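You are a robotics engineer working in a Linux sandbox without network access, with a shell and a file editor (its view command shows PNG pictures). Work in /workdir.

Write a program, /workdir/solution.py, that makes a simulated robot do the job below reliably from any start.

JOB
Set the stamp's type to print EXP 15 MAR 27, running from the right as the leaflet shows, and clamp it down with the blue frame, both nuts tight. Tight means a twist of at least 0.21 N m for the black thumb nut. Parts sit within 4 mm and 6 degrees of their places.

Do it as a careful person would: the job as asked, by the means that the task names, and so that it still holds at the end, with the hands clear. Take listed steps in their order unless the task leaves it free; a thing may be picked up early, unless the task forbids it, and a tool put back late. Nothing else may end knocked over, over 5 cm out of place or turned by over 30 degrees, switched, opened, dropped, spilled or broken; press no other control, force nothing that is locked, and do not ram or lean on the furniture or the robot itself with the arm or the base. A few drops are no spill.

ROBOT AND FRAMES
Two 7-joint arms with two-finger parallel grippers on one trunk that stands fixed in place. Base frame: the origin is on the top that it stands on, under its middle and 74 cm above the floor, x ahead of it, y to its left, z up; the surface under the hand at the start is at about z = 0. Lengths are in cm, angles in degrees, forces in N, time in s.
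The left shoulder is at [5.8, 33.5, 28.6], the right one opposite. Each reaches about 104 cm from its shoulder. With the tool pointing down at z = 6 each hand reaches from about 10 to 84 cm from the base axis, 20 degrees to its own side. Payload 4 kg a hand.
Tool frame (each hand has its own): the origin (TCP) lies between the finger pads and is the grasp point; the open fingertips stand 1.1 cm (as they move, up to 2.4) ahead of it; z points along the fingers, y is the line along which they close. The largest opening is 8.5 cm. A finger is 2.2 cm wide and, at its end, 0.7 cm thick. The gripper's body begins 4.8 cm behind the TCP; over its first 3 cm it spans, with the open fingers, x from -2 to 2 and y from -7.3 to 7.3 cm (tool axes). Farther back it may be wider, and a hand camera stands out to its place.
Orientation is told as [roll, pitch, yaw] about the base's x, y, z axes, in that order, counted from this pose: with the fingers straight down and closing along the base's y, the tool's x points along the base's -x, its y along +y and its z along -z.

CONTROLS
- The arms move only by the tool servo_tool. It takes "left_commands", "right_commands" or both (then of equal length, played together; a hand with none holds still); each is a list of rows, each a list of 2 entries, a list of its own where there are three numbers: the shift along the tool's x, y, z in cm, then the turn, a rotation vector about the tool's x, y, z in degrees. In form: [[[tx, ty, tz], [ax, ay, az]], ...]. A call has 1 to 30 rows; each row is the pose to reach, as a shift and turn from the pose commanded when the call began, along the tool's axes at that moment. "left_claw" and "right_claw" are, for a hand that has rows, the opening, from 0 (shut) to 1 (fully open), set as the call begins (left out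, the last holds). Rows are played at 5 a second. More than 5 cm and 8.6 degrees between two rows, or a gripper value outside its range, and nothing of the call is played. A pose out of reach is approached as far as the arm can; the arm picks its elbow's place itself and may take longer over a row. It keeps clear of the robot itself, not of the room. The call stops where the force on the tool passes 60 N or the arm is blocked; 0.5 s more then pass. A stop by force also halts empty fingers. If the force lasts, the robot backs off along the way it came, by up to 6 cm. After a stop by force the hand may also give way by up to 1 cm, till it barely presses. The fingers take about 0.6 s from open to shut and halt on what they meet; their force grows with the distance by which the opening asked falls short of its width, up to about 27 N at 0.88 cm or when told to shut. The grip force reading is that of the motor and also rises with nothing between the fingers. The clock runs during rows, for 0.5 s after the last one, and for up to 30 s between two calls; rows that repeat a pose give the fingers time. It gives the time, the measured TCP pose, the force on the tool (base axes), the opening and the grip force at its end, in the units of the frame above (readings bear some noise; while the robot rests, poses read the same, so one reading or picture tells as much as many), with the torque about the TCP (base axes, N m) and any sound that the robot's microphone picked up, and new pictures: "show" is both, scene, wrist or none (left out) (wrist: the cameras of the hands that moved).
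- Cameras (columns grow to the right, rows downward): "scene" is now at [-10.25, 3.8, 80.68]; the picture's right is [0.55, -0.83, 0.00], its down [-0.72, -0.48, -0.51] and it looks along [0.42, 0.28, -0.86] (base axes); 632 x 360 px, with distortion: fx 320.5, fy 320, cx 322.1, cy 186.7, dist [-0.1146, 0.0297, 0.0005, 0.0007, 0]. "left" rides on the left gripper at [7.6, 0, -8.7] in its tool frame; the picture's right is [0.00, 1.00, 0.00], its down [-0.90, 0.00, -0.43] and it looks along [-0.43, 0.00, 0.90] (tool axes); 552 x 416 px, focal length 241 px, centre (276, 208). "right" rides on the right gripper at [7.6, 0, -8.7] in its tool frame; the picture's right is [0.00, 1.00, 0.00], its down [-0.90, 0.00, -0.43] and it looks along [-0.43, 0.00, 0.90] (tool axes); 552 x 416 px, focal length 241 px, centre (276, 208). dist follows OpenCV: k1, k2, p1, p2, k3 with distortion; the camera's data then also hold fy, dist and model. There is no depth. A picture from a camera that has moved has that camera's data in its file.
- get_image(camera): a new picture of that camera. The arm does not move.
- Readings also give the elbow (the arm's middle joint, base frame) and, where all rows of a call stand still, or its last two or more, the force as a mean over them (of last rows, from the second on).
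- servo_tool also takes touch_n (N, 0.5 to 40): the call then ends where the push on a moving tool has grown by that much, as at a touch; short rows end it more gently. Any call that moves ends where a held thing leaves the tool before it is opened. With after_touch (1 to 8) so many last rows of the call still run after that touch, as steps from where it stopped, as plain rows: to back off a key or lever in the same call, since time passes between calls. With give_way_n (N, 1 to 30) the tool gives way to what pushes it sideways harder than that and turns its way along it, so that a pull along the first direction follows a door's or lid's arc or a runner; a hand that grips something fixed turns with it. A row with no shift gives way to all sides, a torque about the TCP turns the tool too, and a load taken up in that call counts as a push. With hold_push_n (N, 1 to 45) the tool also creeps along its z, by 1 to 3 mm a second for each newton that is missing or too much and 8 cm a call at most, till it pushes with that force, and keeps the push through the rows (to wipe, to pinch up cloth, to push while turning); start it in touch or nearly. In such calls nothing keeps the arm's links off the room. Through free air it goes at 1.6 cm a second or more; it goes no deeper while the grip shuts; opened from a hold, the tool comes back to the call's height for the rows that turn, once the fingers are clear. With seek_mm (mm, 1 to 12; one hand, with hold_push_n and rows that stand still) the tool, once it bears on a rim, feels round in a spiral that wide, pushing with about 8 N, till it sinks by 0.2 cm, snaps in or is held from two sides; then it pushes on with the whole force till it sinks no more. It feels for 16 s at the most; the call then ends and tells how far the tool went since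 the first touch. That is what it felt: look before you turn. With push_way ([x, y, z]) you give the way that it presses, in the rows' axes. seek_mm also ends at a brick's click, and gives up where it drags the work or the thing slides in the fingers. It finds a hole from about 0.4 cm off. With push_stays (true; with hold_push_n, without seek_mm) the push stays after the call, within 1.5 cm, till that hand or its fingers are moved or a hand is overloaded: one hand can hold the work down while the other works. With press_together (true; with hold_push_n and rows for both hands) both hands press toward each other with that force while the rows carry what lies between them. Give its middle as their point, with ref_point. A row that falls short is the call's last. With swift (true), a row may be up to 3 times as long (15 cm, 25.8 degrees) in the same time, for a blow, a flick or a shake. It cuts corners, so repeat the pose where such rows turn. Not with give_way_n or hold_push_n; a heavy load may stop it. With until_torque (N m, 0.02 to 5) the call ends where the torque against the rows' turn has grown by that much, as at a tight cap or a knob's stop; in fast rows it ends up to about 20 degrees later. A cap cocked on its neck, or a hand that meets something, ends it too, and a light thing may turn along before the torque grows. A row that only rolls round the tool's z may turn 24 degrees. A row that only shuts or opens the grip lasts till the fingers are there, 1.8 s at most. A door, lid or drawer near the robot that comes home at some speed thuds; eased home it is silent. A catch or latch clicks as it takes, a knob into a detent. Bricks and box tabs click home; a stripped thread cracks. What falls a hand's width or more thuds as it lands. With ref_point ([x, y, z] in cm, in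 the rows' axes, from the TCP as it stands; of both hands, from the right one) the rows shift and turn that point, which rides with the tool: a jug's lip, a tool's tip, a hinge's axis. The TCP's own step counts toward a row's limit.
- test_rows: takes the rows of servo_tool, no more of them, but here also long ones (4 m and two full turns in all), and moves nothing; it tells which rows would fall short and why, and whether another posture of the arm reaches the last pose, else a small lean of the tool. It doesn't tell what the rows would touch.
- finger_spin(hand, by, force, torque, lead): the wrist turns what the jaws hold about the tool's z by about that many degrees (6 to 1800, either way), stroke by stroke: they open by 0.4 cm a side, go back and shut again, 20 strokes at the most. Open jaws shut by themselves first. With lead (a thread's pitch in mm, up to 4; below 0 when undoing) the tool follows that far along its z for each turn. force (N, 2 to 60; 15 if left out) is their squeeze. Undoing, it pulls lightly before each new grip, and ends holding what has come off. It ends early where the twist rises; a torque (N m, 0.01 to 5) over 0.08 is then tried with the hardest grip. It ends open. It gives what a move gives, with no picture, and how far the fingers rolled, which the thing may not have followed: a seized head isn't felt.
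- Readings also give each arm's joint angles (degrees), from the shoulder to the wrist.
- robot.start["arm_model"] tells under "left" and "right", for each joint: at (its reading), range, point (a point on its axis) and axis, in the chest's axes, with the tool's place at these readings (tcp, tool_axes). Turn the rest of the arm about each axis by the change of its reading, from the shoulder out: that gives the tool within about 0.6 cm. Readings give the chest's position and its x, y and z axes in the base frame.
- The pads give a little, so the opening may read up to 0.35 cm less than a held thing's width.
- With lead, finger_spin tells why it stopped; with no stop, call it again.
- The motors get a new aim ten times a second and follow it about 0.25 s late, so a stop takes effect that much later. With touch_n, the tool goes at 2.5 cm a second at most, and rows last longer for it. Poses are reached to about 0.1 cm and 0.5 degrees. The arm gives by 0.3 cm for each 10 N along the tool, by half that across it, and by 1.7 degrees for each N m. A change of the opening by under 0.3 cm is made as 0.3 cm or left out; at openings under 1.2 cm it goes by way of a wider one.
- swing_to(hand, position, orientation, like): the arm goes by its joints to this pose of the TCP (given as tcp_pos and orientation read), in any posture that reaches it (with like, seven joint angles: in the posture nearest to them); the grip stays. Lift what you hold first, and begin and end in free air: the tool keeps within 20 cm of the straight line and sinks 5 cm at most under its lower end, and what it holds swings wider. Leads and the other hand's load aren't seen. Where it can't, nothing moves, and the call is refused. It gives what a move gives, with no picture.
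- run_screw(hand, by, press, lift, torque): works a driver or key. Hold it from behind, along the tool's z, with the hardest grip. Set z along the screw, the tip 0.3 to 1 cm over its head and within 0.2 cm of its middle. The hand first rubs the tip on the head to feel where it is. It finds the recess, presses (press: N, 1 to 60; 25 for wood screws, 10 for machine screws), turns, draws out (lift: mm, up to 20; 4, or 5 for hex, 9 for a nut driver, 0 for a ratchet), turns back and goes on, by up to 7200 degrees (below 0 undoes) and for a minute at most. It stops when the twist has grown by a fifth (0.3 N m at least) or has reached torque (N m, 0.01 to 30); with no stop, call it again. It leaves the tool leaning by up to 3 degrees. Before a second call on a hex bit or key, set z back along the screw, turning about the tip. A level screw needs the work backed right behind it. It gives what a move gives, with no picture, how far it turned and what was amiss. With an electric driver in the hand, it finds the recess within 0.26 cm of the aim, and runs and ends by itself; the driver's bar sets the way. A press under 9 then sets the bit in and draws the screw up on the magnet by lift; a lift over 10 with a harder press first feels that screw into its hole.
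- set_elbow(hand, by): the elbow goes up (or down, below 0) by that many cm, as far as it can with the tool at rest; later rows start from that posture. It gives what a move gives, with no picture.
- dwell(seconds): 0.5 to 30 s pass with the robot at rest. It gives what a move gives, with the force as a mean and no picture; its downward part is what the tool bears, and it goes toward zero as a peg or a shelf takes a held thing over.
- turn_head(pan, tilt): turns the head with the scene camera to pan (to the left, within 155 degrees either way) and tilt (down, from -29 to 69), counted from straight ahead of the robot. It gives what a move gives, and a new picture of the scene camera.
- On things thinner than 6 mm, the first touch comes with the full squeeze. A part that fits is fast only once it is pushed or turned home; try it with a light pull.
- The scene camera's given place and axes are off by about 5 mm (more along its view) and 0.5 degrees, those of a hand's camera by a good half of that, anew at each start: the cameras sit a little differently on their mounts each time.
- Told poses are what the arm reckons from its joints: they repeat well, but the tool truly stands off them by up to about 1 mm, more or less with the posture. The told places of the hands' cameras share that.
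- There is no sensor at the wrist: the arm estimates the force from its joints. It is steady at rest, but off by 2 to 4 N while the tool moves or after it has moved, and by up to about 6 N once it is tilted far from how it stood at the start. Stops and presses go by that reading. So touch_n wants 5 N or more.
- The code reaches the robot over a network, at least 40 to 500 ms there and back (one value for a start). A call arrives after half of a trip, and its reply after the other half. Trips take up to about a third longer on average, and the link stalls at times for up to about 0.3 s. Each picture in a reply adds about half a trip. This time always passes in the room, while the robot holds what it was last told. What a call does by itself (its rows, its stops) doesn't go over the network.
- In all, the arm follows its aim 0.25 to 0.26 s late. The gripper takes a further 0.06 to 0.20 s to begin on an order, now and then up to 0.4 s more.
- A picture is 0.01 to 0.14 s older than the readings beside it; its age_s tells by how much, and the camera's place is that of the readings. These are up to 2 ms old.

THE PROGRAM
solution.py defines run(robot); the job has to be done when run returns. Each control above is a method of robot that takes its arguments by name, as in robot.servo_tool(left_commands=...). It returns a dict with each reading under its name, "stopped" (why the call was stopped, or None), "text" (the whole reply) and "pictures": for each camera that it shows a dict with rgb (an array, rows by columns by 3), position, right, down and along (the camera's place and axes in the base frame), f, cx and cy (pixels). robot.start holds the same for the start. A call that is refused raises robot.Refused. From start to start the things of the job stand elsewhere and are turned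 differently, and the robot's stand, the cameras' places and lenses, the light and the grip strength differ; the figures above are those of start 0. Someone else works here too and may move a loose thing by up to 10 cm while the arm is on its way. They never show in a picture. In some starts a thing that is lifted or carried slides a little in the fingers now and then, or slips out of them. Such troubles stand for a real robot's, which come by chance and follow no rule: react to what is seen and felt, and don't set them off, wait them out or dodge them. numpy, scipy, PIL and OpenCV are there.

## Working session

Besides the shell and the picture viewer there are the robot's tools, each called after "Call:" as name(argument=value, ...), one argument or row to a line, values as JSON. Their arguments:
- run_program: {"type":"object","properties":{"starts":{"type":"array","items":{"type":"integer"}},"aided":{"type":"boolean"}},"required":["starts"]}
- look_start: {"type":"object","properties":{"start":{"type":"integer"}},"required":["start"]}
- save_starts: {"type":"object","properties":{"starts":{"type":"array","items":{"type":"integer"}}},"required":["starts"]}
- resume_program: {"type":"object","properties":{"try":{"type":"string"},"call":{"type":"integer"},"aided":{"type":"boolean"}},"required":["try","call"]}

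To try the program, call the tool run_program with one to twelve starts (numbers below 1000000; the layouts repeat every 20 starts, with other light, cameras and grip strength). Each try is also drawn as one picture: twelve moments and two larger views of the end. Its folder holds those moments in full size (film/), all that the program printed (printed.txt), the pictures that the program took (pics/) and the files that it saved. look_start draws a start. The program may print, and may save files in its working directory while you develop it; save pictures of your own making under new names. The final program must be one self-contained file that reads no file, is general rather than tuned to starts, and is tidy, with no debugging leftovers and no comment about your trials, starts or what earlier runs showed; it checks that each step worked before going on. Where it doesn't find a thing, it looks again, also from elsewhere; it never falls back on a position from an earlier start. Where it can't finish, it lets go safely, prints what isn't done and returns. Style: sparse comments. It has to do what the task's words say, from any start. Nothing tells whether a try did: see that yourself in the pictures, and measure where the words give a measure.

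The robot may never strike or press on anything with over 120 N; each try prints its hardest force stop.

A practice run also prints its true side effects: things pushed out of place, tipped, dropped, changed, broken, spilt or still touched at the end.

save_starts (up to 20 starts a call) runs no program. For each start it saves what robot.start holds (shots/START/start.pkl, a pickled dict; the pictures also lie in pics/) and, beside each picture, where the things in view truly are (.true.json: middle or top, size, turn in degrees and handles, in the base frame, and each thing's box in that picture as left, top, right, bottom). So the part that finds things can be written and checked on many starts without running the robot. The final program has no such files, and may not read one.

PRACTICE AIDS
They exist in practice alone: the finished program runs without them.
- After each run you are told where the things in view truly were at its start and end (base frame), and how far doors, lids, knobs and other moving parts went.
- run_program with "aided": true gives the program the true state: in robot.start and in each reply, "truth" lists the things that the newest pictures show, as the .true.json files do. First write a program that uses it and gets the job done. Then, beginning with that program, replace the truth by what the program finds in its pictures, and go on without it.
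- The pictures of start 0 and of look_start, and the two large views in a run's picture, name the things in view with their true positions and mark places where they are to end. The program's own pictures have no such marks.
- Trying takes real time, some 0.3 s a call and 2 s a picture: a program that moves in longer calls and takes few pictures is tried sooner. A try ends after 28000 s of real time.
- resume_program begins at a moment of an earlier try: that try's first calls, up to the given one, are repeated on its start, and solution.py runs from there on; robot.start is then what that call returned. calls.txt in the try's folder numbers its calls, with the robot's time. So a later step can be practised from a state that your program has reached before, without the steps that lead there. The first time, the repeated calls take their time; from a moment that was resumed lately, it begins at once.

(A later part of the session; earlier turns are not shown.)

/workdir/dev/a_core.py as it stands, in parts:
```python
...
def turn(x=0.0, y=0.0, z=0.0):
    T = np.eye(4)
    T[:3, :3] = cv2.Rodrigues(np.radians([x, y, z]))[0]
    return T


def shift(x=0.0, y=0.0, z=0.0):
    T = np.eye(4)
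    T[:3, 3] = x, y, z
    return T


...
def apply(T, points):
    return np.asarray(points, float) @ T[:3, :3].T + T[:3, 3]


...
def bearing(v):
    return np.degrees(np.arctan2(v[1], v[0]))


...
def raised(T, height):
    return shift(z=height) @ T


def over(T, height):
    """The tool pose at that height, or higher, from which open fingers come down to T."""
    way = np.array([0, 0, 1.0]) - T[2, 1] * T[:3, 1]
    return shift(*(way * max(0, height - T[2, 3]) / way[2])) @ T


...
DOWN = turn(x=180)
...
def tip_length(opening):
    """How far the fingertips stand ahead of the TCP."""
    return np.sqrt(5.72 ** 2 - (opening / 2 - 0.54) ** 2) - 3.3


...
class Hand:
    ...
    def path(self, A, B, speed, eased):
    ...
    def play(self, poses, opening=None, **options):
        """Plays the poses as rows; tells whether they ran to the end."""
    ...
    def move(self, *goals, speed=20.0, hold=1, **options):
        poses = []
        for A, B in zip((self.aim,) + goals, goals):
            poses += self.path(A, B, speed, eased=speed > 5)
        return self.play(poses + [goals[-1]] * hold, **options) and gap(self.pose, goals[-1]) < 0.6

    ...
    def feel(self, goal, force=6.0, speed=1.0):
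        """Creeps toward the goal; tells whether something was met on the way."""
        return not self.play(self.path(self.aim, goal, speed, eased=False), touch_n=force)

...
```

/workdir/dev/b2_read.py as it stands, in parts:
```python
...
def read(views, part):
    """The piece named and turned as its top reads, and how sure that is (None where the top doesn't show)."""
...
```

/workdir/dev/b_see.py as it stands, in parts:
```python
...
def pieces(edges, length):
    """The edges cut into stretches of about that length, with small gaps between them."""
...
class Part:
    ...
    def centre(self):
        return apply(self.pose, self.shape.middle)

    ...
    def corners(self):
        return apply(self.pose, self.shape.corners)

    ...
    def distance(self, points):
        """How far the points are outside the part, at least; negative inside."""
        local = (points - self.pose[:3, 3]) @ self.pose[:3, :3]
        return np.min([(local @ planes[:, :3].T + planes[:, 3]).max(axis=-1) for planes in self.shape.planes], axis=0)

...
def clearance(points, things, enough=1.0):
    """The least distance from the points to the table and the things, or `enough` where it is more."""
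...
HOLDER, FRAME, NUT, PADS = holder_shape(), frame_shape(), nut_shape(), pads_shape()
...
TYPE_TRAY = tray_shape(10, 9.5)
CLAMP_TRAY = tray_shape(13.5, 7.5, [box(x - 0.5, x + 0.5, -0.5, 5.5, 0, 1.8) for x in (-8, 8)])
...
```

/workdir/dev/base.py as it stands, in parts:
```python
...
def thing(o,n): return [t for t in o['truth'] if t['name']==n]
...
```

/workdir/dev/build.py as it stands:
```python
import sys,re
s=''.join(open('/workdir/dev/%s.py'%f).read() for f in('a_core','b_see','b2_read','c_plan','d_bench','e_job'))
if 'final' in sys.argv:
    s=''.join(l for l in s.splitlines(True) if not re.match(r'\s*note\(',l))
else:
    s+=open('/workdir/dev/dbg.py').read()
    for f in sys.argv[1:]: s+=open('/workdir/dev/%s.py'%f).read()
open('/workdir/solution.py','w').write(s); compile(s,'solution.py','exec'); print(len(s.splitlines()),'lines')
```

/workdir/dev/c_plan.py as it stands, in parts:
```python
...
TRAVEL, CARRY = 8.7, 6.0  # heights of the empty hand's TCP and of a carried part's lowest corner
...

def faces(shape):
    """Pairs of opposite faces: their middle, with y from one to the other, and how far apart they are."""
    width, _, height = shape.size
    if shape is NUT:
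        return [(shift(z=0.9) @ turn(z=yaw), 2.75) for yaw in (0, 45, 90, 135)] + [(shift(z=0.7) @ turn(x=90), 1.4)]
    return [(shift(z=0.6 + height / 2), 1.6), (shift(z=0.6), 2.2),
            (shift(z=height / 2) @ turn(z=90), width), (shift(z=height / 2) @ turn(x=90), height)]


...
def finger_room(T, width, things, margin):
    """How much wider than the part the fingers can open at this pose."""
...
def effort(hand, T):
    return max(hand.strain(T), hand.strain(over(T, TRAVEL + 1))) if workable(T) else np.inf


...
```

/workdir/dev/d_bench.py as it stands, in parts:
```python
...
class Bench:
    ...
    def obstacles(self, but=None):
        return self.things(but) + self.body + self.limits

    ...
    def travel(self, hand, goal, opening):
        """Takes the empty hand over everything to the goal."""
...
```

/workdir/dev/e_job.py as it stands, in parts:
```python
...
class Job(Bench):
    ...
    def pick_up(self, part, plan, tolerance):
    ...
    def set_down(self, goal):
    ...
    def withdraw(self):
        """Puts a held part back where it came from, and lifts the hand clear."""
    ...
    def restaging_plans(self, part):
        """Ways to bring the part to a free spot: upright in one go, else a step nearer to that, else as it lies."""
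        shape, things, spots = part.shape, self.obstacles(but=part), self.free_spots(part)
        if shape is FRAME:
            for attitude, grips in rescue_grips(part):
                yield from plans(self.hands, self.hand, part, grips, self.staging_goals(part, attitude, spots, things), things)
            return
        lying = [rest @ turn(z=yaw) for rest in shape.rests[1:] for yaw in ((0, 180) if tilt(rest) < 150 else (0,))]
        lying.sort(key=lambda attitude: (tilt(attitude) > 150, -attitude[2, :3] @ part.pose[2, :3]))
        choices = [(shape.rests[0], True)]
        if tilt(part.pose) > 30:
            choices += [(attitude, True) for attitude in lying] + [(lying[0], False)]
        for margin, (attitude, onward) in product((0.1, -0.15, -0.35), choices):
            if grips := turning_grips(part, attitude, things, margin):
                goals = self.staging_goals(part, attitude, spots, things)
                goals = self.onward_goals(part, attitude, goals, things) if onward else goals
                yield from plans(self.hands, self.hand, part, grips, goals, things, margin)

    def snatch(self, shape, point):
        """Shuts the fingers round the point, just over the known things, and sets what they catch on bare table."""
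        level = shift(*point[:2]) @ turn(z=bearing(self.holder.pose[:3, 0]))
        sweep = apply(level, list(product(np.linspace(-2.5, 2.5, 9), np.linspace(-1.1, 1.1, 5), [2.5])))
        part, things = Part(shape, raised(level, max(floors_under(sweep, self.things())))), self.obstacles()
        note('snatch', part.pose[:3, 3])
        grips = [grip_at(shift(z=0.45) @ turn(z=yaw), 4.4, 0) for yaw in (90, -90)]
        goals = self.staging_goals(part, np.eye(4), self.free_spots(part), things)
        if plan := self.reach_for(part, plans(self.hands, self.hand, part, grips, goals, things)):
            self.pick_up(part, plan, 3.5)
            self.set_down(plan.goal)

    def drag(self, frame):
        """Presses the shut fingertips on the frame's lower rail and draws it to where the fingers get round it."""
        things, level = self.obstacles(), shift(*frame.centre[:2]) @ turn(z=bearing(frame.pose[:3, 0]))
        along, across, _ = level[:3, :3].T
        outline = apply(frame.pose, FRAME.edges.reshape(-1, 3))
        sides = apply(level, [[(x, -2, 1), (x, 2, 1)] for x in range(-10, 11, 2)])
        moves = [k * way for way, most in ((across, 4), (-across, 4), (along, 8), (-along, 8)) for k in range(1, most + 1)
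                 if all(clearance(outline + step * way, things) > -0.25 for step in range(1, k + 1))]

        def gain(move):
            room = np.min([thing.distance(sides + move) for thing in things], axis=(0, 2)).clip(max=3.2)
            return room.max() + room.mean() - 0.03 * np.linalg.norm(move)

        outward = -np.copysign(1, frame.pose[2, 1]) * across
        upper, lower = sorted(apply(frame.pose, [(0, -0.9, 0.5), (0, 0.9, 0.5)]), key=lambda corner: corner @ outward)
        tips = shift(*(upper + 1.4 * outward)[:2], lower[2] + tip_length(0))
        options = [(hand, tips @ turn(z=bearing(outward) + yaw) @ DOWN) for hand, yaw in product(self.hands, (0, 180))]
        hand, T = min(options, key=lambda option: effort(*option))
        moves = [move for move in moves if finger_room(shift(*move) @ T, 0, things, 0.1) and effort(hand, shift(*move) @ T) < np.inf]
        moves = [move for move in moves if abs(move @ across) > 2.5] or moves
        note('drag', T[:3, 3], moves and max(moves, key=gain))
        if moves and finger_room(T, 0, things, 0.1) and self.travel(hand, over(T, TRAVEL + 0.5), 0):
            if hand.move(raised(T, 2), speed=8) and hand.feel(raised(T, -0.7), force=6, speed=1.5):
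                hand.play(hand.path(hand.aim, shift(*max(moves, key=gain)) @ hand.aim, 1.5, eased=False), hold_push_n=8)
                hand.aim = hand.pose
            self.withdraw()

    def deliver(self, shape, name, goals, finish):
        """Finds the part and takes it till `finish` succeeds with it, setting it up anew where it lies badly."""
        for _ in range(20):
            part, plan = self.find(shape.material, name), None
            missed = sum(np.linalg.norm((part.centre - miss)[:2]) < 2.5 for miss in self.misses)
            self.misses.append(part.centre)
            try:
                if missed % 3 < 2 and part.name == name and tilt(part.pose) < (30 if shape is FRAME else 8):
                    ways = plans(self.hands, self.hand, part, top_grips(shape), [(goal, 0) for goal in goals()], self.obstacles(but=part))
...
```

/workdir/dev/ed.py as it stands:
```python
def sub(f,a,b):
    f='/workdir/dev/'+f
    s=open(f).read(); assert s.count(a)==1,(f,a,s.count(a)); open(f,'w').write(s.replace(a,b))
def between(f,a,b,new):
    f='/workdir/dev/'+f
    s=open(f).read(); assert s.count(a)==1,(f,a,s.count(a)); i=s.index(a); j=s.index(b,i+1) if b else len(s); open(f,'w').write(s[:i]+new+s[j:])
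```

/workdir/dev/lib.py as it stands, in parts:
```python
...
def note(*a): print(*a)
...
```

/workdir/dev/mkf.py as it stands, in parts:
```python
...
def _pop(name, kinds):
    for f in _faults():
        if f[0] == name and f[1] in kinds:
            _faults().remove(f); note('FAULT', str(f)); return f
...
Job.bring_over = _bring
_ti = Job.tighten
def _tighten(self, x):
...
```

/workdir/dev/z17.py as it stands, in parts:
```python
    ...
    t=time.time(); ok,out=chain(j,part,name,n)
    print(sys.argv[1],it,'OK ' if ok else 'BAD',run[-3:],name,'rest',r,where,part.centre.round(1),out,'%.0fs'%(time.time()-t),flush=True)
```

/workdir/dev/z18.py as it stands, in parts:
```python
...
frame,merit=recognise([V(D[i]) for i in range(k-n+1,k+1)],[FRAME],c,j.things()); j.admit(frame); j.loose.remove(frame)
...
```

```bash
cd /workdir/dev; python - <<'E'
from ed import *
between('e_job.py','    def drag(self','    def deliver(self','''    def drag(self, part):
        """Presses the shut fingertips on a part that no grip suits, and draws it to where the fingers get round it."""
        things, level = self.obstacles(), shift(*part.centre[:2]) @ turn(z=bearing(part.pose[:3, 0]))
        along, across, _ = level[:3, :3].T
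        options = list(product(self.hands, presses(part, across)))
        hand, T = min(options, key=lambda option: effort(*option) + 100 * (not finger_room(option[1], 0, things, 0.1)))
        outline = apply(part.pose, part.shape.edges.reshape(-1, 3))
        least = min(0, clearance(outline, things)) - 0.25
        moves = [k * way for way, most in ((across, 4), (-across, 4), (along, 8), (-along, 8)) for k in range(1, most + 1)
                 if all(clearance(outline + step * way, things) > least for step in range(1, k + 1))]
        moves = [move for move in moves if finger_room(shift(*move) @ T, 0, things, 0.1) and effort(hand, shift(*move) @ T) < np.inf]
        moves = [move for move in moves if abs(move @ across) > 2.5] or moves
        if part.shape is FRAME:
            sides = apply(level, [[(x, -2, 1), (x, 2, 1)] for x in range(-10, 11, 2)])
        else:
            sides = part.centre + np.array([[(-1.5, 0, 0.5), (1.5, 0, 0.5)], [(0, -1.5, 0.5), (0, 1.5, 0.5)]])

        def gain(move):
            room = np.min([thing.distance(sides + move) for thing in things], axis=(0, 2)).clip(max=3.2)
            return room.max() + room.mean() - 0.03 * np.linalg.norm(move)

        note('drag', T[:3, 3], moves and max(moves, key=gain))
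        if moves and finger_room(T, 0, things, 0.1) and self.travel(hand, over(T, TRAVEL + 0.5), 0):
            if hand.move(raised(T, 2), speed=8) and hand.feel(raised(T, -0.9), force=6, speed=1.5):
                hand.play(hand.path(hand.aim, shift(*max(moves, key=gain)) @ hand.aim, 1.5, eased=False), hold_push_n=8)
                hand.aim = hand.pose
            self.withdraw()

''')
sub('c_plan.py','def faces(shape):','''def presses(part, across):
    """Tool poses that set the shut fingertips on top of a small part, or on the lower rail of the frame."""
    spot, headings = (*part.centre[:2], part.corners[:, 2].max()), range(0, 360, 30)
    if part.shape is FRAME:
        outward = -np.copysign(1, part.pose[2, 1]) * across
        upper, lower = sorted(apply(part.pose, [(0, -0.9, 0.5), (0, 0.9, 0.5)]), key=lambda corner: corner @ outward)
        spot, headings = (*(upper + 1.4 * outward)[:2], lower[2]), (bearing(outward), bearing(-outward))
    return [raised(shift(*spot), tip_length(0)) @ turn(z=heading) @ DOWN for heading in headings]


def faces(shape):''')
sub('e_job.py','''                    if shape is FRAME:
                        self.drag(part)
                    elif missed:
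                        self.snatch(part.shape, part.centre)
''','''                    if shape is FRAME or (missed and not self.snatch(part.shape, part.centre)):
                        self.drag(part)
''')
sub('e_job.py','''            self.pick_up(part, plan, 3.5)
            self.set_down(plan.goal)
''','''            self.pick_up(part, plan, 3.5)
            self.set_down(plan.goal)
        return plan is not None
''')
sub('e_job.py','''and sets what they catch on bare table."""''','''and sets the catch on bare table; false if there is no room."""''')
s=open('z17.py').read()
s=s.replace("    print(sys.argv[1],it,","    if not ok: j.travel=lambda *a:print('  travel'); print('  snatch',j.snatch(part.shape,part.centre)); j.drag(part)\n    print(sys.argv[1],it,")
open('z17.py','w').write(s)
E
python z18.py | tail -1;  export OMP_NUM_THREADS=1 OPENBLAS_NUM_THREADS=1; (python z17.py 5 200 6 29 80 > /tmp/m1.txt 2>&1 &) ; python z17.py 6 200 10 53 81 155 2>&1 | uniq; sleep 5; uniq /tmp/m1.txt
```

```text
drag [22.163 -8.859  3.455] [-7.957 -0.831 -0.   ]
Traceback (most recent call last):
  File "/workdir/dev/z17.py", line 39, in <module>
    q=np.vstack([apply(o.pose,o.shape.edges.reshape(-1,3)) for o in obs]); c=np.r_[c,q[part.distance(q)<.1]]
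                              ^^^^^^^^^^^^^^^^^^^^^
AttributeError: 'tuple' object has no attribute 'reshape'
Traceback (most recent call last):
  File "/workdir/dev/z17.py", line 39, in <module>
    q=np.vstack([apply(o.pose,o.shape.edges.reshape(-1,3)) for o in obs]); c=np.r_[c,q[part.distance(q)<.1]]
                              ^^^^^^^^^^^^^^^^^^^^^
AttributeError: 'tuple' object has no attribute 'reshape'
```

```bash
cd /workdir/dev; cat >> lib.py <<'E'
for _s,(x,y) in ((TYPE_TRAY,(10,9.5)),(CLAMP_TRAY,(13.5,7.5))):
    _s.edges=pieces([np.multiply(edge, [s, s, 1]) for s in (1, -1) for edge in (((x, 2 - y, 1.2), (x, y - 2, 1.2)), ((2 - x, y, 1.2), (x - 2, y, 1.2)))],2.0)
E
export OMP_NUM_THREADS=1 OPENBLAS_NUM_THREADS=1; (python z17.py 5 200 6 29 80 > /tmp/m1.txt 2>&1 &) ; python z17.py 6 200 10 53 81 155 2>&1 | uniq; sleep 5; uniq /tmp/m1.txt
```

```text
snatch [25.845 43.809  1.2  ]
  snatch False
drag [25.845 43.809  4.886] [ 0.354  3.984 -0.   ]
  travel
6 10 BAD 302 7 rest 1 on0 tilt 90 [25.8 43.8  1.3] [] 6s
snatch [20.885 -9.53   1.4  ]
plan None right lean 8.537736462515939e-07 0.0 width 4.4 7.2 cost 0
  travel
plan None right lean 8.537736462515939e-07 0.0 width 4.4 7.2 cost 0
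  travel
plan None left lean 8.537736462515939e-07 0.0 width 4.4 7.2 cost 0
  travel
plan None left lean 8.537736462515939e-07 0.0 width 4.4 7.2 cost 0
  travel
  snatch False
drag [20.885 -9.53   5.304] [-1.347  3.766  0.   ]
  travel
6 53 BAD 311 blank rest 2 on2 tilt 128 [20.9 -9.5  1.3] [] 5s
snatch [39.405 38.253  0.   ]
  snatch False
drag [39.405 38.253  5.227] [-2.932 -0.635  0.   ]
  travel
6 81 BAD 302 1 rest 1 on0 tilt 139 [39.4 38.3  1.4] [] 3s
snatch [20.91 25.65  3.2 ]
plan None right lean 0.0 0.0 width 4.4 7.2 cost 0
  travel
  snatch False
drag [20.91  25.65   5.795] [-1.877 -2.34  -0.   ]
  travel
6 155 BAD 309 blank rest 1 on0 tilt 90 [20.9 25.7  2.2] [] 2s
snatch [27.954 26.92   3.2  ]
plan None right lean 0.0 0.0 width 4.4 7.2 cost 0
  travel
plan None right lean 0.0 0.0 width 4.4 7.2 cost 0
  travel
  snatch False
drag [27.954 26.92   5.696] [-2.051  2.189 -0.   ]
  travel
5 6 BAD 307 5 rest 2 on9 tilt 99 [28.  26.9  1.8] [] 3s
snatch [28.654 23.493  3.2  ]
plan None left lean 0.0 0.0 width 4.4 7.2 cost 0
  travel
plan None left lean 0.0 0.0 width 4.4 7.2 cost 0
  travel
plan None right lean 0.0 0.0 width 4.4 7.2 cost 0
  travel
plan None right lean 0.0 0.0 width 4.4 7.2 cost 0
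  travel
  snatch False
drag [28.654 23.493  6.233] [ 3.894 -0.916  0.   ]
  travel
5 29 BAD 309 7 rest 3 on10 tilt 142 [28.7 23.5  2.1] [] 5s
snatch [28.975 -0.538  1.4  ]
plan None left lean 0.0 0.0 width 4.4 7.2 cost 0
  travel
plan None left lean 0.0 0.0 width 4.4 7.2 cost 0
  travel
plan None right lean 0.0 0.0 width 4.4 7.2 cost 0
  travel
plan None right lean 0.0 0.0 width 4.4 7.2 cost 0
  travel
  snatch False
drag [28.975 -0.538  5.367] [0.707 3.937 0.   ]
  travel
5 80 BAD 307 blank rest 0 on2 tilt 44 [29.  -0.5  1.6] [] 5s
```

```bash
cd /workdir/dev; python - <<'E'
from ed import *
sub('e_job.py','''                    if shape is FRAME or (missed and not self.snatch(part.shape, part.centre)):
                        self.drag(part)
''','''                    if shape is FRAME or (missed > 2 and missed % 2):
                        self.drag(part)
                    elif missed:
                        self.snatch(part.shape, part.centre)
''')
sub('e_job.py','''        return plan is not None
''','')
sub('e_job.py','''and sets the catch on bare table; false if there is no room."""''','''and sets what they catch on bare table."""''')
sub('mkf.py',"_ti = Job.tighten","""_rp = Job.restaging_plans
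def _restage(self, part):
    if part.shape is not FRAME and _pop('any', ('drag',)):
        self.loose.remove(part); self.clue = part.centre; self.drag(part); raise Mishap
    yield from _rp(self, part)
Job.restaging_plans = _restage
_ti = Job.tighten""")
E
grep -n -E 'STEP|SLIP|mishap|\* plan|inspect|gripped|lowered|T blank|T type tray|confirm (blank|None)' ../runs/027_start307/log.txt | cut -c1-150 | sed -n 3,60p
```

```text
17:  * STEP finding the things
30:  * STEP setting the type
31:  * STEP type EXP
45:  * plan EXP left lean 0.00 0.00 width 1.60 4.40 cost 0
55:  * gripped 1.60 1.60 -0.09 0.02
58:  * SLIP EXP [35.33 32.66 7.12]
59:  * mishap
69:  * confirm blank blank [23.79 32.08 1.75] [0.05 0.00 0.00] 3.57 0.94
71:  * plan EXP left lean 0.00 0.00 width 1.60 4.40 cost 0
80:  * gripped 1.60 1.60 -0.01 0.02
94:  * lowered EXP [-0.04 0.01 0.05] [0.00 0.00 -0.50]
101:  * STEP type blank
102:  * plan blank right lean 0.00 0.00 width 1.60 4.40 cost 0
108:  * confirm blank blank [23.70 32.14 1.75] [-0.10 0.07 0.00] 4.49 1.10
114:  T blank type [23.6, 32.2, 1.8] -88.0 0
115:  * gripped 1.60 1.60 -0.00 -0.02
117:  T blank type [23.6, 32.1, 7.2] -88.0 0
119:  T blank type [23.7, 20.3, 0.7] 108.0 90
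120:  * SLIP blank [24.43 13.02 7.14]
121:  * mishap
135:  * inspect 3 (None [23.76 20.23 0.65] -71.06 90.00) 1.00
136:  * plan None right lean 7.50 7.50 width 2.20 5.00 cost 5.64
139:  * confirm None None [23.77 20.24 0.65] [0.01 0.00 0.00] 1.22 1.00
144:  T blank type [24.9, 20.4, 0.7] 114.0 88
151:  T type tray [28.9, 32.1, 0.6] -89.0 0
154:  * gripped 0.00 2.20 -0.03 -0.47
156:  T blank type [24.9, 20.4, 0.7] 93.0 90
161:  * mishap
178:  * inspect 3 (None [24.91 20.37 0.65] -87.74 90.00) 1.00
179:  * plan None right lean 30.00 60.00 width 1.60 4.40 cost 17.12
183:  * confirm None None [24.86 20.38 0.65] [-0.05 0.01 0.00] 1.33 0.58
184:  * mishap
202:  * inspect 3 (MAR [34.81 25.69 1.90] -89.66 0.00) 0.98
209:  * inspect 3 (None [24.88 20.38 0.65] -87.29 90.00) 1.01
222:  * inspect 3 (None [24.88 20.37 0.65] -87.17 90.00) 1.01
223:  * plan None right lean 30.00 60.00 width 1.60 4.40 cost 17.12
227:  * confirm None None [24.84 20.36 0.65] [-0.04 -0.01 0.00] 0.27 0.89
232:  T blank type [24.8, 20.4, 0.7] -121.0 90
233:  * gripped 1.60 1.60 -0.04 -0.04
235:  T blank type [24.8, 20.4, 6.7] -165.0 90
237:  T blank type [36.0, 0.1, 6.9] 120.0 5
239:  T blank type [36.0, 0.1, 3.3] 120.0 5
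241:  T blank type [36.0, 0.1, 2.4] 120.0 5
243:  T blank type [36.0, 0.2, 1.2] 120.0 4
244:  * lowered None [-0.01 -0.02 0.34] [0.70 -1.80 1.30]
246:  T blank type [35.9, 0.2, 1.2] 120.0 0
249:  * confirm None blank [35.90 0.17 1.15] [-0.10 0.05 0.00] 1.28 0.99
250:  * plan blank right lean 0.00 0.00 width 1.60 4.40 cost 0
254:  * confirm blank blank [35.93 0.20 1.15] [0.02 0.03 0.00] 0.33 1.07
261:  * gripped 1.60 1.60 -0.00 -0.02
263:  T blank type [35.9, 0.2, 7.2] 120.0 0
265:  T blank type [25.0, 3.3, 7.0] 91.0 1
267:  T blank type [25.0, 3.3, 7.0] 90.0 1
270:  T blank type [25.0, 3.3, 5.7] 90.0 1
272:  T blank type [25.0, 3.4, 5.7] 90.0 1
274:  T blank type [24.9, 3.4, 4.0] 90.0 1
276:  T blank type [25.0, 3.5, 2.6] 90.0 1
277:  * lowered blank [-0.06 -0.04 0.21] [1.60 -1.90 4.80]
```

```bash
cd /workdir/dev; sed -n 121,162p ../runs/027_start307/log.txt | sed -e 's/ J\[.*E\[[^]]*\]//' -e 's/servo //' | cut -c1-200
```

```text
  * mishap
#61 118s r [24.33, 4.69, 15.02] [-0.1, -9.7, -120.0] F[1.3, 0.0, 1.0] o8.51 _claw=1.0   
#62 119s r [24.34, 4.73, 15.01] [-0.1, -9.7, -120.0] F[0.8, -0.1, 1.4] o8.51  LOOK11  
  * holder [25.03 5.73 -0.02] -90.11 0.86
  * line (0)
#64 121s r [23.93, 12.34, 15.61] [0.1, -10.0, -120.0] F[0.1, -2.2, -0.2] o8.51 _claw=1.0   
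#65 122s r [23.97, 12.31, 15.65] [0.0, -9.9, -120.0] F[0.1, -2.1, -0.1] o8.51  LOOK12  
  * blob [23.93 20.25 1.80] 4.69 (None [23.70 20.24 0.39] -71.38 90.00) 1.07
#67 125s r [22.73, 18.23, 11.66] [0.1, -9.9, -120.0] F[1.2, 0.5, 1.0] o8.51 _claw=1.0   
#68 126s r [22.74, 18.21, 11.68] [0.0, -9.9, -120.0] F[1.1, 0.5, 0.9] o8.51  LOOK13  
#70 127s r [29.94, 18.6, 10.97] [0.0, -9.9, -120.0] F[0.5, -0.7, -0.8] o8.51    
#71 128s r [29.92, 18.6, 11.0] [0.0, -9.9, -120.0] F[0.6, -0.7, -0.9] o8.51  LOOK14  
#73 130s r [19.51, 24.61, 10.89] [0.1, -10.0, -120.0] F[1.7, -0.5, 0.5] o8.51    
#74 131s r [19.53, 24.63, 10.95] [0.0, -9.9, -120.0] F[1.9, -0.3, 0.3] o8.51  LOOK15  
  * inspect 3 (None [23.76 20.23 0.65] -71.06 90.00) 1.00
  * plan None right lean 7.50 7.50 width 2.20 5.00 cost 5.64
#76 139s r [23.46, 21.02, 8.69] [-0.1, -7.6, -71.1] F[0.1, 1.5, -1.1] o5.04 _claw=0.59   
#78 140s r [23.46, 21.04, 8.73] [-0.1, -7.6, -71.2] F[0.1, 1.5, -0.9] o5.04  LOOK16  
  * confirm None None [23.77 20.24 0.65] [0.01 0.00 0.00] 1.22 1.00
#79 142s r [23.51, 21.0, 5.31] [-0.1, -7.5, -72.2] F[1.6, -1.3, 1.6] o5.04    
#80 144s r [23.51, 21.07, 3.37] [0.1, -7.4, -72.2] F[-1.5, -1.1, 2.0] o5.04 uch_n=8   
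#81 145s r [23.7, 21.12, 3.24] [0.5, -7.2, -72.4] F[-0.5, -3.0, 7.5] o5.12 uch_n=8   
#82 146s r [23.83, 21.31, 3.68] [0.5, -6.9, -72.2] F[3.6, -2.0, 11.8] o0.00 _claw=0.0   
  T blank type [24.9, 20.4, 0.7] 114.0 88
  T one type [29.0, 29.7, 2.0] -89.0 0
  T five type [23.1, 37.5, 2.0] -89.0 0
  T march type [34.8, 25.7, 2.0] -90.0 0
  T two type [29.0, 24.9, 2.0] -89.0 0
  T seven type [28.8, 39.3, 2.0] -89.0 0
  T eight type [23.2, 26.5, 2.0] -89.0 0
  T type tray [28.9, 32.1, 0.6] -89.0 0
  T four type [28.9, 34.5, 2.0] -89.0 0
  T april type [34.6, 38.5, 2.0] -90.0 0
  * gripped 0.00 2.20 -0.03 -0.47
#83 148s r [23.83, 21.3, 3.67] [0.6, -6.9, -72.2] F[1.6, -2.5, 0.7] o5.04 _claw=0.59   
  T blank type [24.9, 20.4, 0.7] 93.0 90
  T one type [28.9, 29.7, 2.0] -89.0 0
  T two type [29.0, 24.9, 2.0] -90.0 0
  T seven type [28.8, 39.2, 2.0] -89.0 0
  T four type [28.9, 34.4, 2.0] -89.0 0
  * mishap
#84 150s r [23.48, 21.02, 9.28] [-0.1, -7.2, -72.1] F[-0.1, -0.3, -2.0] o5.04    
```

```bash
cd /workdir/dev; cat > faults.txt <<'E'
{331:[('EXP','drop',0.18,(0,0),(40,0,0)),('5','drop',0.25,(0,0),(45,0,0))],
 322:[('EXP','drop',0.2,(0,0),(40,0,0)),('any','drag'),('MAR','drop',0.3,(0,0),(-40,0,0))],
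 323:[('blank','drop',0.2,(0,0),(45,0,0)),('any','drag'),('2','drop',0.85,(0,0),(40,0,0))],
 336:[('1','drop',0.15,(0,0),(40,0,0)),('7','drop',0.9,(0,2.5),(40,0,0)),('any','drag')],
 329:[('EXP','drop',0.3,(0,0),(-40,0,0)),('1','drop',0.95,(0,-3),(0,40,0))],
 188:[('frame','drop',1.0,(-3,0),(0,0,0)),('frame','drop',1.0,(0,2),(0,0,0))],
 195:[('frame','drop',0.62,(0,0),(0,0,0))],
 311:[]}
E
python mkf.py; python build.py f_faults
```

```text
1984 lines
```

Call:
run_program(
  starts=[331,322,323,336,329,188,195,311],
  aided=true,
)

```text
start 331: the program ran to its end; ended at 913 s after 326 calls; force stops 0; side effects: none; picture: runs/028_start331/film.png
truly, at the start (base frame, cm): type holder middle [25.0, -4.2, 2.4], turned -90.0 degrees; expiry type middle [32.8, 21.3, 2.0], turned -90.0 degrees; blank type middle [21.2, 21.3, 1.8], turned -90.0 degrees; one type middle [27.0, 18.9, 2.0], turned -90.0 degrees; five type middle [21.2, 26.8, 2.0], turned -90.0 degrees; march type middle [32.8, 14.9, 2.0], turned -90.0 degrees; two type middle [27.0, 14.1, 2.0], turned -90.0 degrees; seven type middle [27.0, 28.5, 2.0], turned -90.0 degrees; clamp frame middle [30.0, -25.7, 2.1], turned 0.0 degrees; black thumb nut middle [25.5, -32.4, 1.3], turned 180.0 degrees; black thumb nut middle [34.5, -32.4, 1.3], turned 180.0 degrees; date stamp leaflet middle [52.5, 7.1, 13.3], turned -94.0 degrees; april type middle [32.8, 27.7, 2.0], turned -90.0 degrees; four type middle [27.0, 23.7, 2.0], turned -90.0 degrees; type tray middle [27.0, 21.3, 0.6], turned -90.0 degrees; clamp tray middle [30.0, -28.2, 0.9], turned -90.0 degrees
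truly, at the end (base frame, cm): type holder middle [25.0, -4.2, 2.4], turned -90.0 degrees; expiry type middle [25.0, -9.2, 2.8], turned -90.0 degrees; blank type middle [25.0, -6.9, 2.6], turned -90.0 degrees; one type middle [25.0, -5.6, 2.8], turned -90.0 degrees; five type middle [25.0, -4.3, 2.8], turned -90.0 degrees; march type middle [25.0, -2.0, 2.8], turned -90.0 degrees; two type middle [25.0, 0.3, 2.8], turned -90.0 degrees; seven type middle [25.0, 1.6, 2.8], turned -90.0 degrees; clamp frame middle [25.0, -4.3, 2.8], turned 90.0 degrees; black thumb nut middle [25.0, -14.2, 3.8], turned 173.0 degrees; black thumb nut middle [25.0, 5.8, 3.8], turned -62.0 degrees
faults [('EXP', 'drop', 0.18, (0, 0), (40, 0, 0)), ('5', 'drop', 0.25, (0, 0), (45, 0, 0))]
Done: the type is set for EXP 15 MAR 27 and clamped, both nuts tight.

start 322: the program ran to its end; ended at 1136 s after 506 calls; force stops 0; side effects: none; picture: runs/028_start322/film.png
truly, at the start (base frame, cm): type holder middle [25.0, 5.8, 2.4], turned -90.0 degrees; expiry type middle [34.1, 32.3, 2.0], turned -91.0 degrees; blank type middle [22.5, 32.5, 1.8], turned -91.0 degrees; one type middle [28.3, 30.0, 2.0], turned -91.0 degrees; five type middle [22.6, 38.0, 2.0], turned -91.0 degrees; march type middle [34.0, 25.9, 2.0], turned -91.0 degrees; two type middle [28.2, 25.2, 2.0], turned -91.0 degrees; seven type middle [28.5, 39.6, 2.0], turned -91.0 degrees; clamp frame middle [24.7, -15.8, 2.1], turned 0.0 degrees; black thumb nut middle [20.2, -22.5, 1.3], turned 180.0 degrees; black thumb nut middle [29.2, -22.5, 1.3], turned 180.0 degrees; date stamp leaflet middle [53.8, 12.6, 13.3], turned -100.0 degrees; clamp tray middle [24.7, -18.3, 0.9], turned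 -90.0 degrees; april type middle [34.2, 38.7, 2.0], turned -91.0 degrees; four type middle [28.4, 34.8, 2.0], turned -91.0 degrees; type tray middle [28.3, 32.4, 0.6], turned -91.0 degrees
truly, at the end (base frame, cm): type holder middle [24.9, 5.8, 2.4], turned -90.0 degrees; expiry type middle [24.9, 0.8, 2.8], turned -90.0 degrees; blank type middle [24.9, 3.1, 2.6], turned -90.0 degrees; one type middle [24.9, 4.4, 2.8], turned -90.0 degrees; five type middle [24.9, 5.7, 2.8], turned -90.0 degrees; march type middle [24.9, 8.0, 2.8], turned -90.0 degrees; two type middle [25.0, 10.3, 2.8], turned -90.0 degrees; seven type middle [25.0, 11.6, 2.8], turned -90.0 degrees; clamp frame middle [24.9, 5.8, 2.8], turned -90.0 degrees; black thumb nut middle [24.9, -4.2, 3.8], turned 154.0 degrees; black thumb nut middle [24.9, 15.8, 3.8], turned 174.0 degrees
faults [('EXP', 'drop', 0.2, (0, 0), (40, 0, 0)), ('any', 'drag'), ('MAR', 'drop', 0.3, (0, 0), (-40, 0, 0))]
Done: the type is set for EXP 15 MAR 27 and clamped, both nuts tight.

start 323: the program ran to its end; ended at 370 s after 222 calls; force stops 0; side effects: none; picture: runs/028_start323/film.png
truly, at the start (base frame, cm): type holder middle [25.0, 5.8, 2.4], turned -90.0 degrees; expiry type middle [32.8, 31.3, 2.0], turned -90.0 degrees; blank type middle [21.2, 31.3, 1.8], turned -90.0 degrees; one type middle [27.0, 28.9, 2.0], turned -90.0 degrees; five type middle [21.2, 36.8, 2.0], turned -90.0 degrees; march type middle [32.8, 24.9, 2.0], turned -90.0 degrees; two type middle [27.0, 24.1, 2.0], turned -90.0 degrees; seven type middle [27.0, 38.5, 2.0], turned -90.0 degrees; clamp frame middle [21.8, -15.1, 2.1], turned 7.0 degrees; black thumb nut middle [18.2, -22.3, 1.3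], turned -173.0 degrees; black thumb nut middle [27.1, -21.2, 1.3], turned -173.0 degrees; date stamp leaflet middle [51.0, 1.7, 13.3], turned -90.0 degrees; april type middle [32.8, 37.7, 2.0], turned -90.0 degrees; four type middle [27.0, 33.7, 2.0], turned -90.0 degrees; type tray middle [27.0, 31.3, 0.6], turned -90.0 degrees; eight type middle [21.2, 25.8, 2.0], turned -90.0 degrees
truly, at the end (base frame, cm): type holder middle [25.0, 5.8, 2.4], turned -90.0 degrees; expiry type middle [25.0, 0.8, 2.8], turned -90.0 degrees; blank type middle [10.7, 28.8, 0.7], turned -171.0 degrees; one type middle [27.0, 28.9, 2.0], turned -90.0 degrees; five type middle [21.2, 36.8, 2.0], turned -90.0 degrees; march type middle [32.8, 24.9, 2.0], turned -90.0 degrees; two type middle [27.0, 24.1, 2.0], turned -90.0 degrees; seven type middle [27.0, 38.5, 2.0], turned -90.0 degrees; clamp frame middle [21.8, -15.1, 2.1], turned 7.0 degrees; black thumb nut middle [18.2, -22.3, 1.3], turned -173.0 degrees; black thumb nut middle [27.1, -21.2, 1.3], turned -173.0 degrees
faults [('blank', 'drop', 0.2, (0, 0), (45, 0, 0)), ('any', 'drag'), ('2', 'drop', 0.85, (0, 0), (40, 0, 0))]
Stopped at setting the type: it went wrong too often. Not done: setting the type, laying the frame on, putting the right nut on, tightening the right nut, putting the left nut on, tightening the left nut, checking the stamp, tidying the spare type.

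start 336: the program ran to its end; ended at 1182 s after 834 calls; force stops 0; side effects: none; picture: runs/028_start336/film.png
truly, at the start (base frame, cm): type holder middle [25.0, -14.2, 2.4], turned -90.0 degrees; expiry type middle [32.8, 11.3, 2.0], turned -90.0 degrees; blank type middle [21.2, 11.3, 1.8], turned -90.0 degrees; one type middle [27.0, 8.9, 2.0], turned -90.0 degrees; five type middle [21.2, 16.8, 2.0], turned -90.0 degrees; march type middle [32.8, 4.9, 2.0], turned -90.0 degrees; two type middle [27.0, 4.1, 2.0], turned -90.0 degrees; seven type middle [27.0, 18.5, 2.0], turned -90.0 degrees; clamp frame middle [26.7, -36.1, 2.1], turned -5.0 degrees; black thumb nut middle [21.6, -42.4, 1.3], turned 175.0 degrees; black thumb nut middle [30.6, -43.1, 1.3], turned 175.0 degrees; date stamp leaflet middle [52.7, -7.8, 13.3], turned -87.0 degrees; clamp tray middle [26.5, -38.6, 0.9], turned -95.0 degrees; april type middle [32.8, 17.7, 2.0], turned -90.0 degrees; four type middle [27.0, 13.7, 2.0], turned -90.0 degrees; type tray middle [27.0, 11.3, 0.6], turned -90.0 degrees
truly, at the end (base frame, cm): type holder middle [25.0, -14.2, 2.4], turned -90.0 degrees; expiry type middle [25.0, -19.2, 2.8], turned -90.0 degrees; blank type middle [25.0, -16.9, 2.6], turned -90.0 degrees; one type middle [25.0, -15.6, 2.8], turned -90.0 degrees; five type middle [25.0, -14.3, 2.8], turned -90.0 degrees; march type middle [14.1, -6.4, 1.0], turned 0.0 degrees; two type middle [27.1, 4.0, 2.0], turned -88.0 degrees; seven type middle [27.0, 18.5, 2.0], turned -90.0 degrees; clamp frame middle [26.7, -36.1, 2.1], turned -5.0 degrees; black thumb nut middle [21.6, -42.4, 1.3], turned 175.0 degrees; black thumb nut middle [30.6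, -43.1, 1.3], turned 175.0 degrees
faults [('1', 'drop', 0.15, (0, 0), (40, 0, 0)), ('7', 'drop', 0.9, (0, 2.5), (40, 0, 0)), ('any', 'drag')]
Stopped at setting the type: it went wrong too often. Not done: setting the type, laying the frame on, putting the right nut on, tightening the right nut, putting the left nut on, tightening the left nut, checking the stamp, tidying the spare type.

start 329: the program ran to its end; ended at 1050 s after 373 calls; force stops 0; side effects: none; picture: runs/028_start329/film.png
truly, at the start (base frame, cm): type holder middle [25.0, -4.2, 2.4], turned -90.0 degrees; expiry type middle [35.1, 23.7, 2.0], turned -81.0 degrees; blank type middle [23.7, 21.8, 1.8], turned -81.0 degrees; one type middle [29.8, 20.4, 2.0], turned -81.0 degrees; five type middle [22.8, 27.2, 2.0], turned -81.0 degrees; march type middle [36.2, 17.4, 2.0], turned -81.0 degrees; two type middle [30.6, 15.7, 2.0], turned -81.0 degrees; seven type middle [28.2, 29.9, 2.0], turned -81.0 degrees; clamp frame middle [27.8, -25.6, 2.1], turned -1.0 degrees; black thumb nut middle [23.2, -32.2, 1.3], turned 179.0 degrees; black thumb nut middle [32.2, -32.3, 1.3], turned 179.0 degrees; date stamp leaflet middle [57.1, 1.2, 13.3], turned -87.0 degrees; april type middle [34.1, 30.0, 2.0], turned -81.0 degrees; four type middle [29.0, 25.1, 2.0], turned -81.0 degrees; type tray middle [29.4, 22.8, 0.6], turned -81.0 degrees; eight type middle [24.6, 16.4, 2.0], turned -81.0 degrees
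truly, at the end (base frame, cm): type holder middle [25.0, -4.2, 2.4], turned -90.0 degrees; expiry type middle [25.0, -9.2, 2.8], turned -90.0 degrees; blank type middle [25.0, -6.9, 2.6], turned -90.0 degrees; one type middle [25.0, -5.6, 2.8], turned -90.0 degrees; five type middle [24.9, -4.3, 2.8], turned -90.0 degrees; march type middle [24.9, -2.0, 2.8], turned -90.0 degrees; two type middle [24.9, 0.3, 2.8], turned -90.0 degrees; seven type middle [24.9, 1.6, 2.8], turned -90.0 degrees; clamp frame middle [25.0, -4.3, 2.8], turned -90.0 degrees; black thumb nut middle [25.0, -14.2, 3.8], turned 162.0 degrees; black thumb nut middle [24.9, 5.8, 3.8], turned -163.0 degrees
faults [('EXP', 'drop', 0.3, (0, 0), (-40, 0, 0)), ('1', 'drop', 0.95, (0, -3), (0, 40, 0))]
Done: the type is set for EXP 15 MAR 27 and clamped, both nuts tight.

start 188: the program ran to its end; ended at 1041 s after 390 calls; force stops 0; side effects: none; picture: runs/028_start188/film.png
truly, at the start (base frame, cm): type holder middle [25.0, -4.2, 2.4], turned -90.0 degrees; expiry type middle [32.8, 21.3, 2.0], turned -90.0 degrees; blank type middle [21.2, 21.3, 1.8], turned -90.0 degrees; one type middle [27.0, 18.9, 2.0], turned -90.0 degrees; five type middle [21.2, 26.8, 2.0], turned -90.0 degrees; march type middle [32.8, 14.9, 2.0], turned -90.0 degrees; two type middle [27.0, 14.1, 2.0], turned -90.0 degrees; seven type middle [27.0, 28.5, 2.0], turned -90.0 degrees; clamp frame middle [28.0, -26.3, 2.1], turned 5.0 degrees; black thumb nut middle [24.1, -33.4, 1.3], turned -175.0 degrees; black thumb nut middle [33.1, -32.6, 1.3], turned -175.0 degrees; date stamp leaflet middle [56.9, 0.5, 13.3], turned -90.0 degrees; april type middle [32.8, 27.7, 2.0], turned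 -90.0 degrees; four type middle [27.0, 23.7, 2.0], turned -90.0 degrees; type tray middle [27.0, 21.3, 0.6], turned -90.0 degrees; eight type middle [21.2, 15.8, 2.0], turned -90.0 degrees
truly, at the end (base frame, cm): type holder middle [24.9, -4.2, 2.4], turned -90.0 degrees; expiry type middle [24.9, -9.2, 2.8], turned -90.0 degrees; blank type middle [24.9, -6.9, 2.6], turned -90.0 degrees; one type middle [24.9, -5.6, 2.8], turned -90.0 degrees; five type middle [24.9, -4.3, 2.8], turned -90.0 degrees; march type middle [24.9, -2.0, 2.8], turned -90.0 degrees; two type middle [24.9, 0.3, 2.8], turned -90.0 degrees; seven type middle [25.0, 1.6, 2.8], turned -90.0 degrees; clamp frame middle [24.9, -4.1, 2.8], turned 89.0 degrees; black thumb nut middle [25.0, 5.8, 3.8], turned 166.0 degrees; black thumb nut middle [24.9, -14.2, 3.8], turned -142.0 degrees
faults [('frame', 'drop', 1.0, (-3, 0), (0, 0, 0)), ('frame', 'drop', 1.0, (0, 2), (0, 0, 0))]
Done: the type is set for EXP 15 MAR 27 and clamped, both nuts tight.

start 195: the program ran to its end; ended at 971 s after 380 calls; force stops 0; side effects: none; picture: runs/028_start195/film.png
truly, at the start (base frame, cm): type holder middle [21.7, -3.0, 2.4], turned -172.0 degrees; expiry type middle [27.8, 31.3, 2.0], turned -90.0 degrees; blank type middle [16.2, 31.3, 1.8], turned -90.0 degrees; one type middle [22.0, 28.9, 2.0], turned -90.0 degrees; five type middle [16.2, 36.8, 2.0], turned -90.0 degrees; march type middle [27.8, 24.9, 2.0], turned -90.0 degrees; two type middle [22.0, 24.1, 2.0], turned -90.0 degrees; seven type middle [22.0, 38.5, 2.0], turned -90.0 degrees; clamp frame middle [23.1, -16.1, 2.1], turned 2.0 degrees; black thumb nut middle [18.8, -22.9, 1.3], turned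 -178.0 degrees; black thumb nut middle [27.8, -22.7, 1.3], turned -178.0 degrees; date stamp leaflet middle [52.0, 0.8, 13.3], turned -94.0 degrees; april type middle [27.8, 37.7, 2.0], turned -90.0 degrees; four type middle [22.0, 33.7, 2.0], turned -90.0 degrees; clamp tray middle [23.2, -18.6, 0.9], turned -88.0 degrees; type tray middle [22.0, 31.3, 0.6], turned -90.0 degrees
truly, at the end (base frame, cm): type holder middle [21.7, -2.9, 2.4], turned -172.0 degrees; expiry type middle [16.7, -3.6, 2.8], turned -172.0 degrees; blank type middle [19.0, -3.3, 2.6], turned -172.0 degrees; one type middle [20.3, -3.1, 2.8], turned -172.0 degrees; five type middle [21.6, -3.0, 2.8], turned -172.0 degrees; march type middle [23.9, -2.6, 2.8], turned -172.0 degrees; two type middle [26.1, -2.3, 2.8], turned -172.0 degrees; seven type middle [27.4, -2.1, 2.8], turned -171.0 degrees; clamp frame middle [21.8, -3.0, 2.8], turned -172.0 degrees; black thumb nut middle [11.8, -4.4, 3.8], turned -170.0 degrees; black thumb nut middle [31.6, -1.5, 3.8], turned 174.0 degrees
faults [('frame', 'drop', 0.62, (0, 0), (0, 0, 0))]
Done: the type is set for EXP 15 MAR 27 and clamped, both nuts tight.

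start 311: the program ran to its end; ended at 824 s after 278 calls; force stops 0; side effects: none; picture: runs/028_start311/film.png
truly, at the start (base frame, cm): type holder middle [25.0, -4.2, 2.4], turned -90.0 degrees; expiry type middle [32.8, 21.3, 2.0], turned -90.0 degrees; blank type middle [21.2, 21.3, 1.8], turned -90.0 degrees; one type middle [27.0, 18.9, 2.0], turned -90.0 degrees; five type middle [21.2, 26.8, 2.0], turned -90.0 degrees; march type middle [32.8, 14.9, 2.0], turned -90.0 degrees; two type middle [27.0, 14.1, 2.0], turned -90.0 degrees; seven type middle [27.0, 28.5, 2.0], turned -90.0 degrees; clamp frame middle [30.0, -25.7, 2.1], turned 0.0 degrees; black thumb nut middle [25.5, -32.4, 1.3], turned 180.0 degrees; black thumb nut middle [34.5, -32.4, 1.3], turned -180.0 degrees; date stamp leaflet middle [52.5, 7.1, 13.3], turned -94.0 degrees; clamp tray middle [30.0, -28.2, 0.9], turned -90.0 degrees; april type middle [32.8, 27.7, 2.0], turned -90.0 degrees; four type middle [27.0, 23.7, 2.0], turned -90.0 degrees; type tray middle [27.0, 21.3, 0.6], turned -90.0 degrees
truly, at the end (base frame, cm): type holder middle [24.9, -4.2, 2.4], turned -90.0 degrees; expiry type middle [25.0, -9.2, 2.8], turned -90.0 degrees; blank type middle [25.0, -6.9, 2.6], turned -90.0 degrees; one type middle [25.0, -5.6, 2.8], turned -90.0 degrees; five type middle [24.9, -4.3, 2.8], turned -90.0 degrees; march type middle [24.9, -2.0, 2.8], turned -90.0 degrees; two type middle [24.9, 0.3, 2.8], turned -90.0 degrees; seven type middle [24.9, 1.6, 2.8], turned -90.0 degrees; clamp frame middle [24.9, -4.1, 2.8], turned 90.0 degrees; black thumb nut middle [24.9, 5.8, 3.8], turned 145.0 degrees; black thumb nut middle [25.0, -14.2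, 3.8], turned 89.0 degrees
faults []
Done: the type is set for EXP 15 MAR 27 and clamped, both nuts tight.
```

```bash
cd /workdir/dev; python sm.py 028 | cut -c1-700; grep -E 'STEP|SLIP|FAULT|mishap|\* plan|inspect|gripped|lowered|T blank|T type tray|confirm (blank|None)|drag|snatch|test' ../runs/028_start323/log.txt | cut -c1-150 | sed -n 8,45p
```

```text
028_start188 real 1155 hold 0.41 conf 0.00 {'frame': 2, 'right nut': 2} EXP:insp1.10 frame:SLIP[24 -7 7] frame:mishap frame:insp1.05 frame:lean3/0 frame:SLIP[22 -4 7] frame:mishap frame:insp1.05 frame:insp1.10 right nut:insp0.90 right nut:mishap right nut:lean15/15 left nut:insp0.83
028_start195 real 1118 hold 0.50 conf 1.01 {'blank': 2, '5': 2, 'MAR': 2, 'frame': 3, 'right nut': 3} blank:lean8/8 blank:short 5:lean30/30 7:lean6/6 frame:lean3/3 frame:SLIP[22 -8 7] frame:mishap frame:insp0.97 frame:insp1.13 frame:lean4/4 right nut:lean3/3
028_start311  real 969 hold 0.74 conf 0.96 {'right nut': 2} T-right nut:short left nut:insp1.06
028_start322 real 1225 hold 0.54 conf 0.94 {'5': 3, 'MAR': 4, 'left nut': 2} EXP:#22BLOCK EXP:SLIP[34 30 7] EXP:mishap 5:lean6/6 5:SLIP[24 10 7] 5:mishap 5:insp1.00 5:mishap 5:refind 5:insp1.05 5:lean8/8 5:lean38/52 MAR:SLIP[29 20 8] MAR:mishap MAR:insp1.10 MAR:lean32/60 MAR:REFUSED MAR:lean14/14 MAR:lean3/3 MAR:SLIP[14 -0 6] MAR:mishap MAR:insp1.10 MAR:lean3/3 MAR:lean42/60 MAR:short MAR:lean57/45 MAR:lean8/8 MAR:mishap 2:short 7:lean6/6 7:SLIP[28 39 7] 7:mishap 7:lean6/6
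028_start323  real 410 hold 0.72 conf 1.08 {} blank:SLIP[20 25 8] blank:mishap blank:insp0.90 blank:mishap blank:insp0.90 blank:insp0.89 blank:insp0.91 blank:insp0.92 blank:insp0.89 blank:insp0.90 blank:insp0.91x2 blank:insp0.90 blank:insp0.89x2 blank:insp0.91 blank:insp0.92 blank:insp0.89x2 blank:insp0.90 blank:insp0.92 blank:insp0.90
028_start329 real 1166 hold 0.62 conf 0.03 {'EXP': 2, '1': 2} EXP:SLIP[33 14 8] EXP:mishap EXP:insp1.16 EXP:lean21/30 blank:mishap 1:#117BLOCK 1:SLIP[23 0 8] 1:mishap 1:insp0.95 1:lean28/52 1:mishap 1:lean40/38
028_start331  real 999 hold 0.69 conf 0.79 {'EXP': 2, 'right nut': 2} EXP:insp1.10 EXP:SLIP[29 15 8] EXP:mishap EXP:lean8/8 blank:short 5:SLIP[20 19 8] 5:mishap
028_start336 real 1192 hold 0.77 conf 0.77 {'blank': 4, '1': 3, 'MAR': 13} blank:SLIP[24 -15 7] blank:mishap blank:insp1.04 blank:mishap blank:insp1.07 blank:lean45/45 blank:mishap blank:lean45/45 blank:mishap blank:insp1.05 blank:mishap blank:insp1.07 blank:lean45/45x2 blank:mishap blank:insp1.06 blank:lean45/45 blank:mishap blank:insp1.03 blank:lean45/45x2 blank:mishap blank:insp1.05 blank:lean44/45 blank:lean29/60 blank:mishap blank:short blank:mishap blank:insp1.02 blank:lean45/45 blank:lean38/52 blank:mishap blank:lean38/52 1:SLIP[25 5 8] 1:mishap 1:insp0.96 1:lean3/3 1:lean42/60 1:short 1:REFUSED 1:lean57/45 MAR:SLIP[25 -11 7] MAR:mishap MAR:insp1.03 MAR:lean30/60 MAR:SLIP[25 -10 7] MA
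  * lowered EXP [-0.03 -0.02 0.13] [-1.40 1.70 0.90]
  * STEP type blank
  * plan blank right lean 0.00 0.00 width 1.60 4.40 cost 0
  * confirm blank blank [21.27 31.33 1.75] [0.01 0.05 0.00] 3.35 1.08
  T blank type [21.2, 31.3, 1.8] -91.0 0
  * gripped 1.60 1.60 -0.03 -0.05
  T blank type [21.2, 31.3, 7.2] -91.0 0
  * FAULT ('blank', 'drop', 0.2, (0, 0), (45, 0, 0))
  T blank type [20.0, 25.7, 9.0] -91.0 45
  T blank type [10.7, 28.8, 0.7] -171.0 90
  * SLIP blank [20.10 25.74 8.89]
  * mishap
  * inspect 2 (None [10.71 28.73 0.67] -49.32 90.23) 0.90
  * FAULT ('any', 'drag')
  * drag [10.71 28.73 3.74] ()
  * mishap
  * inspect 2 (None [10.75 28.75 0.69] -58.30 90.14) 0.90
  * snatch [10.75 28.75 0.00]
  * inspect 2 (None [10.67 28.73 0.68] -58.39 90.10) 0.89
  * snatch [10.67 28.73 0.00]
  * inspect 2 (None [10.72 28.75 0.69] 29.56 90.27) 0.91
  * drag [10.72 28.75 3.74] ()
  * inspect 2 (None [10.74 28.74 0.69] -51.93 90.16) 0.92
  * snatch [10.74 28.74 0.00]
  * inspect 2 (None [10.68 28.74 0.68] -78.94 89.94) 0.89
  * drag [10.68 28.74 3.73] ()
  * inspect 2 (None [10.75 28.77 0.65] -38.75 90.21) 0.90
  * snatch [10.75 28.77 0.00]
  * inspect 2 (None [10.74 28.75 0.66] -59.94 90.09) 0.91
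  * drag [10.74 28.75 3.72] ()
  * inspect 2 (None [10.72 28.74 0.65] -10.12 90.26) 0.91
  * snatch [10.72 28.74 0.00]
  * inspect 2 (None [10.68 28.73 0.66] -114.38 89.88) 0.90
  * drag [10.68 28.73 3.71] ()
  * inspect 2 (None [10.72 28.73 0.69] -48.71 90.37) 0.89
  * snatch [10.72 28.73 0.00]
  * inspect 2 (None [10.67 28.74 0.70] -57.04 90.13) 0.89
  * drag [10.67 28.74 3.76] ()
```

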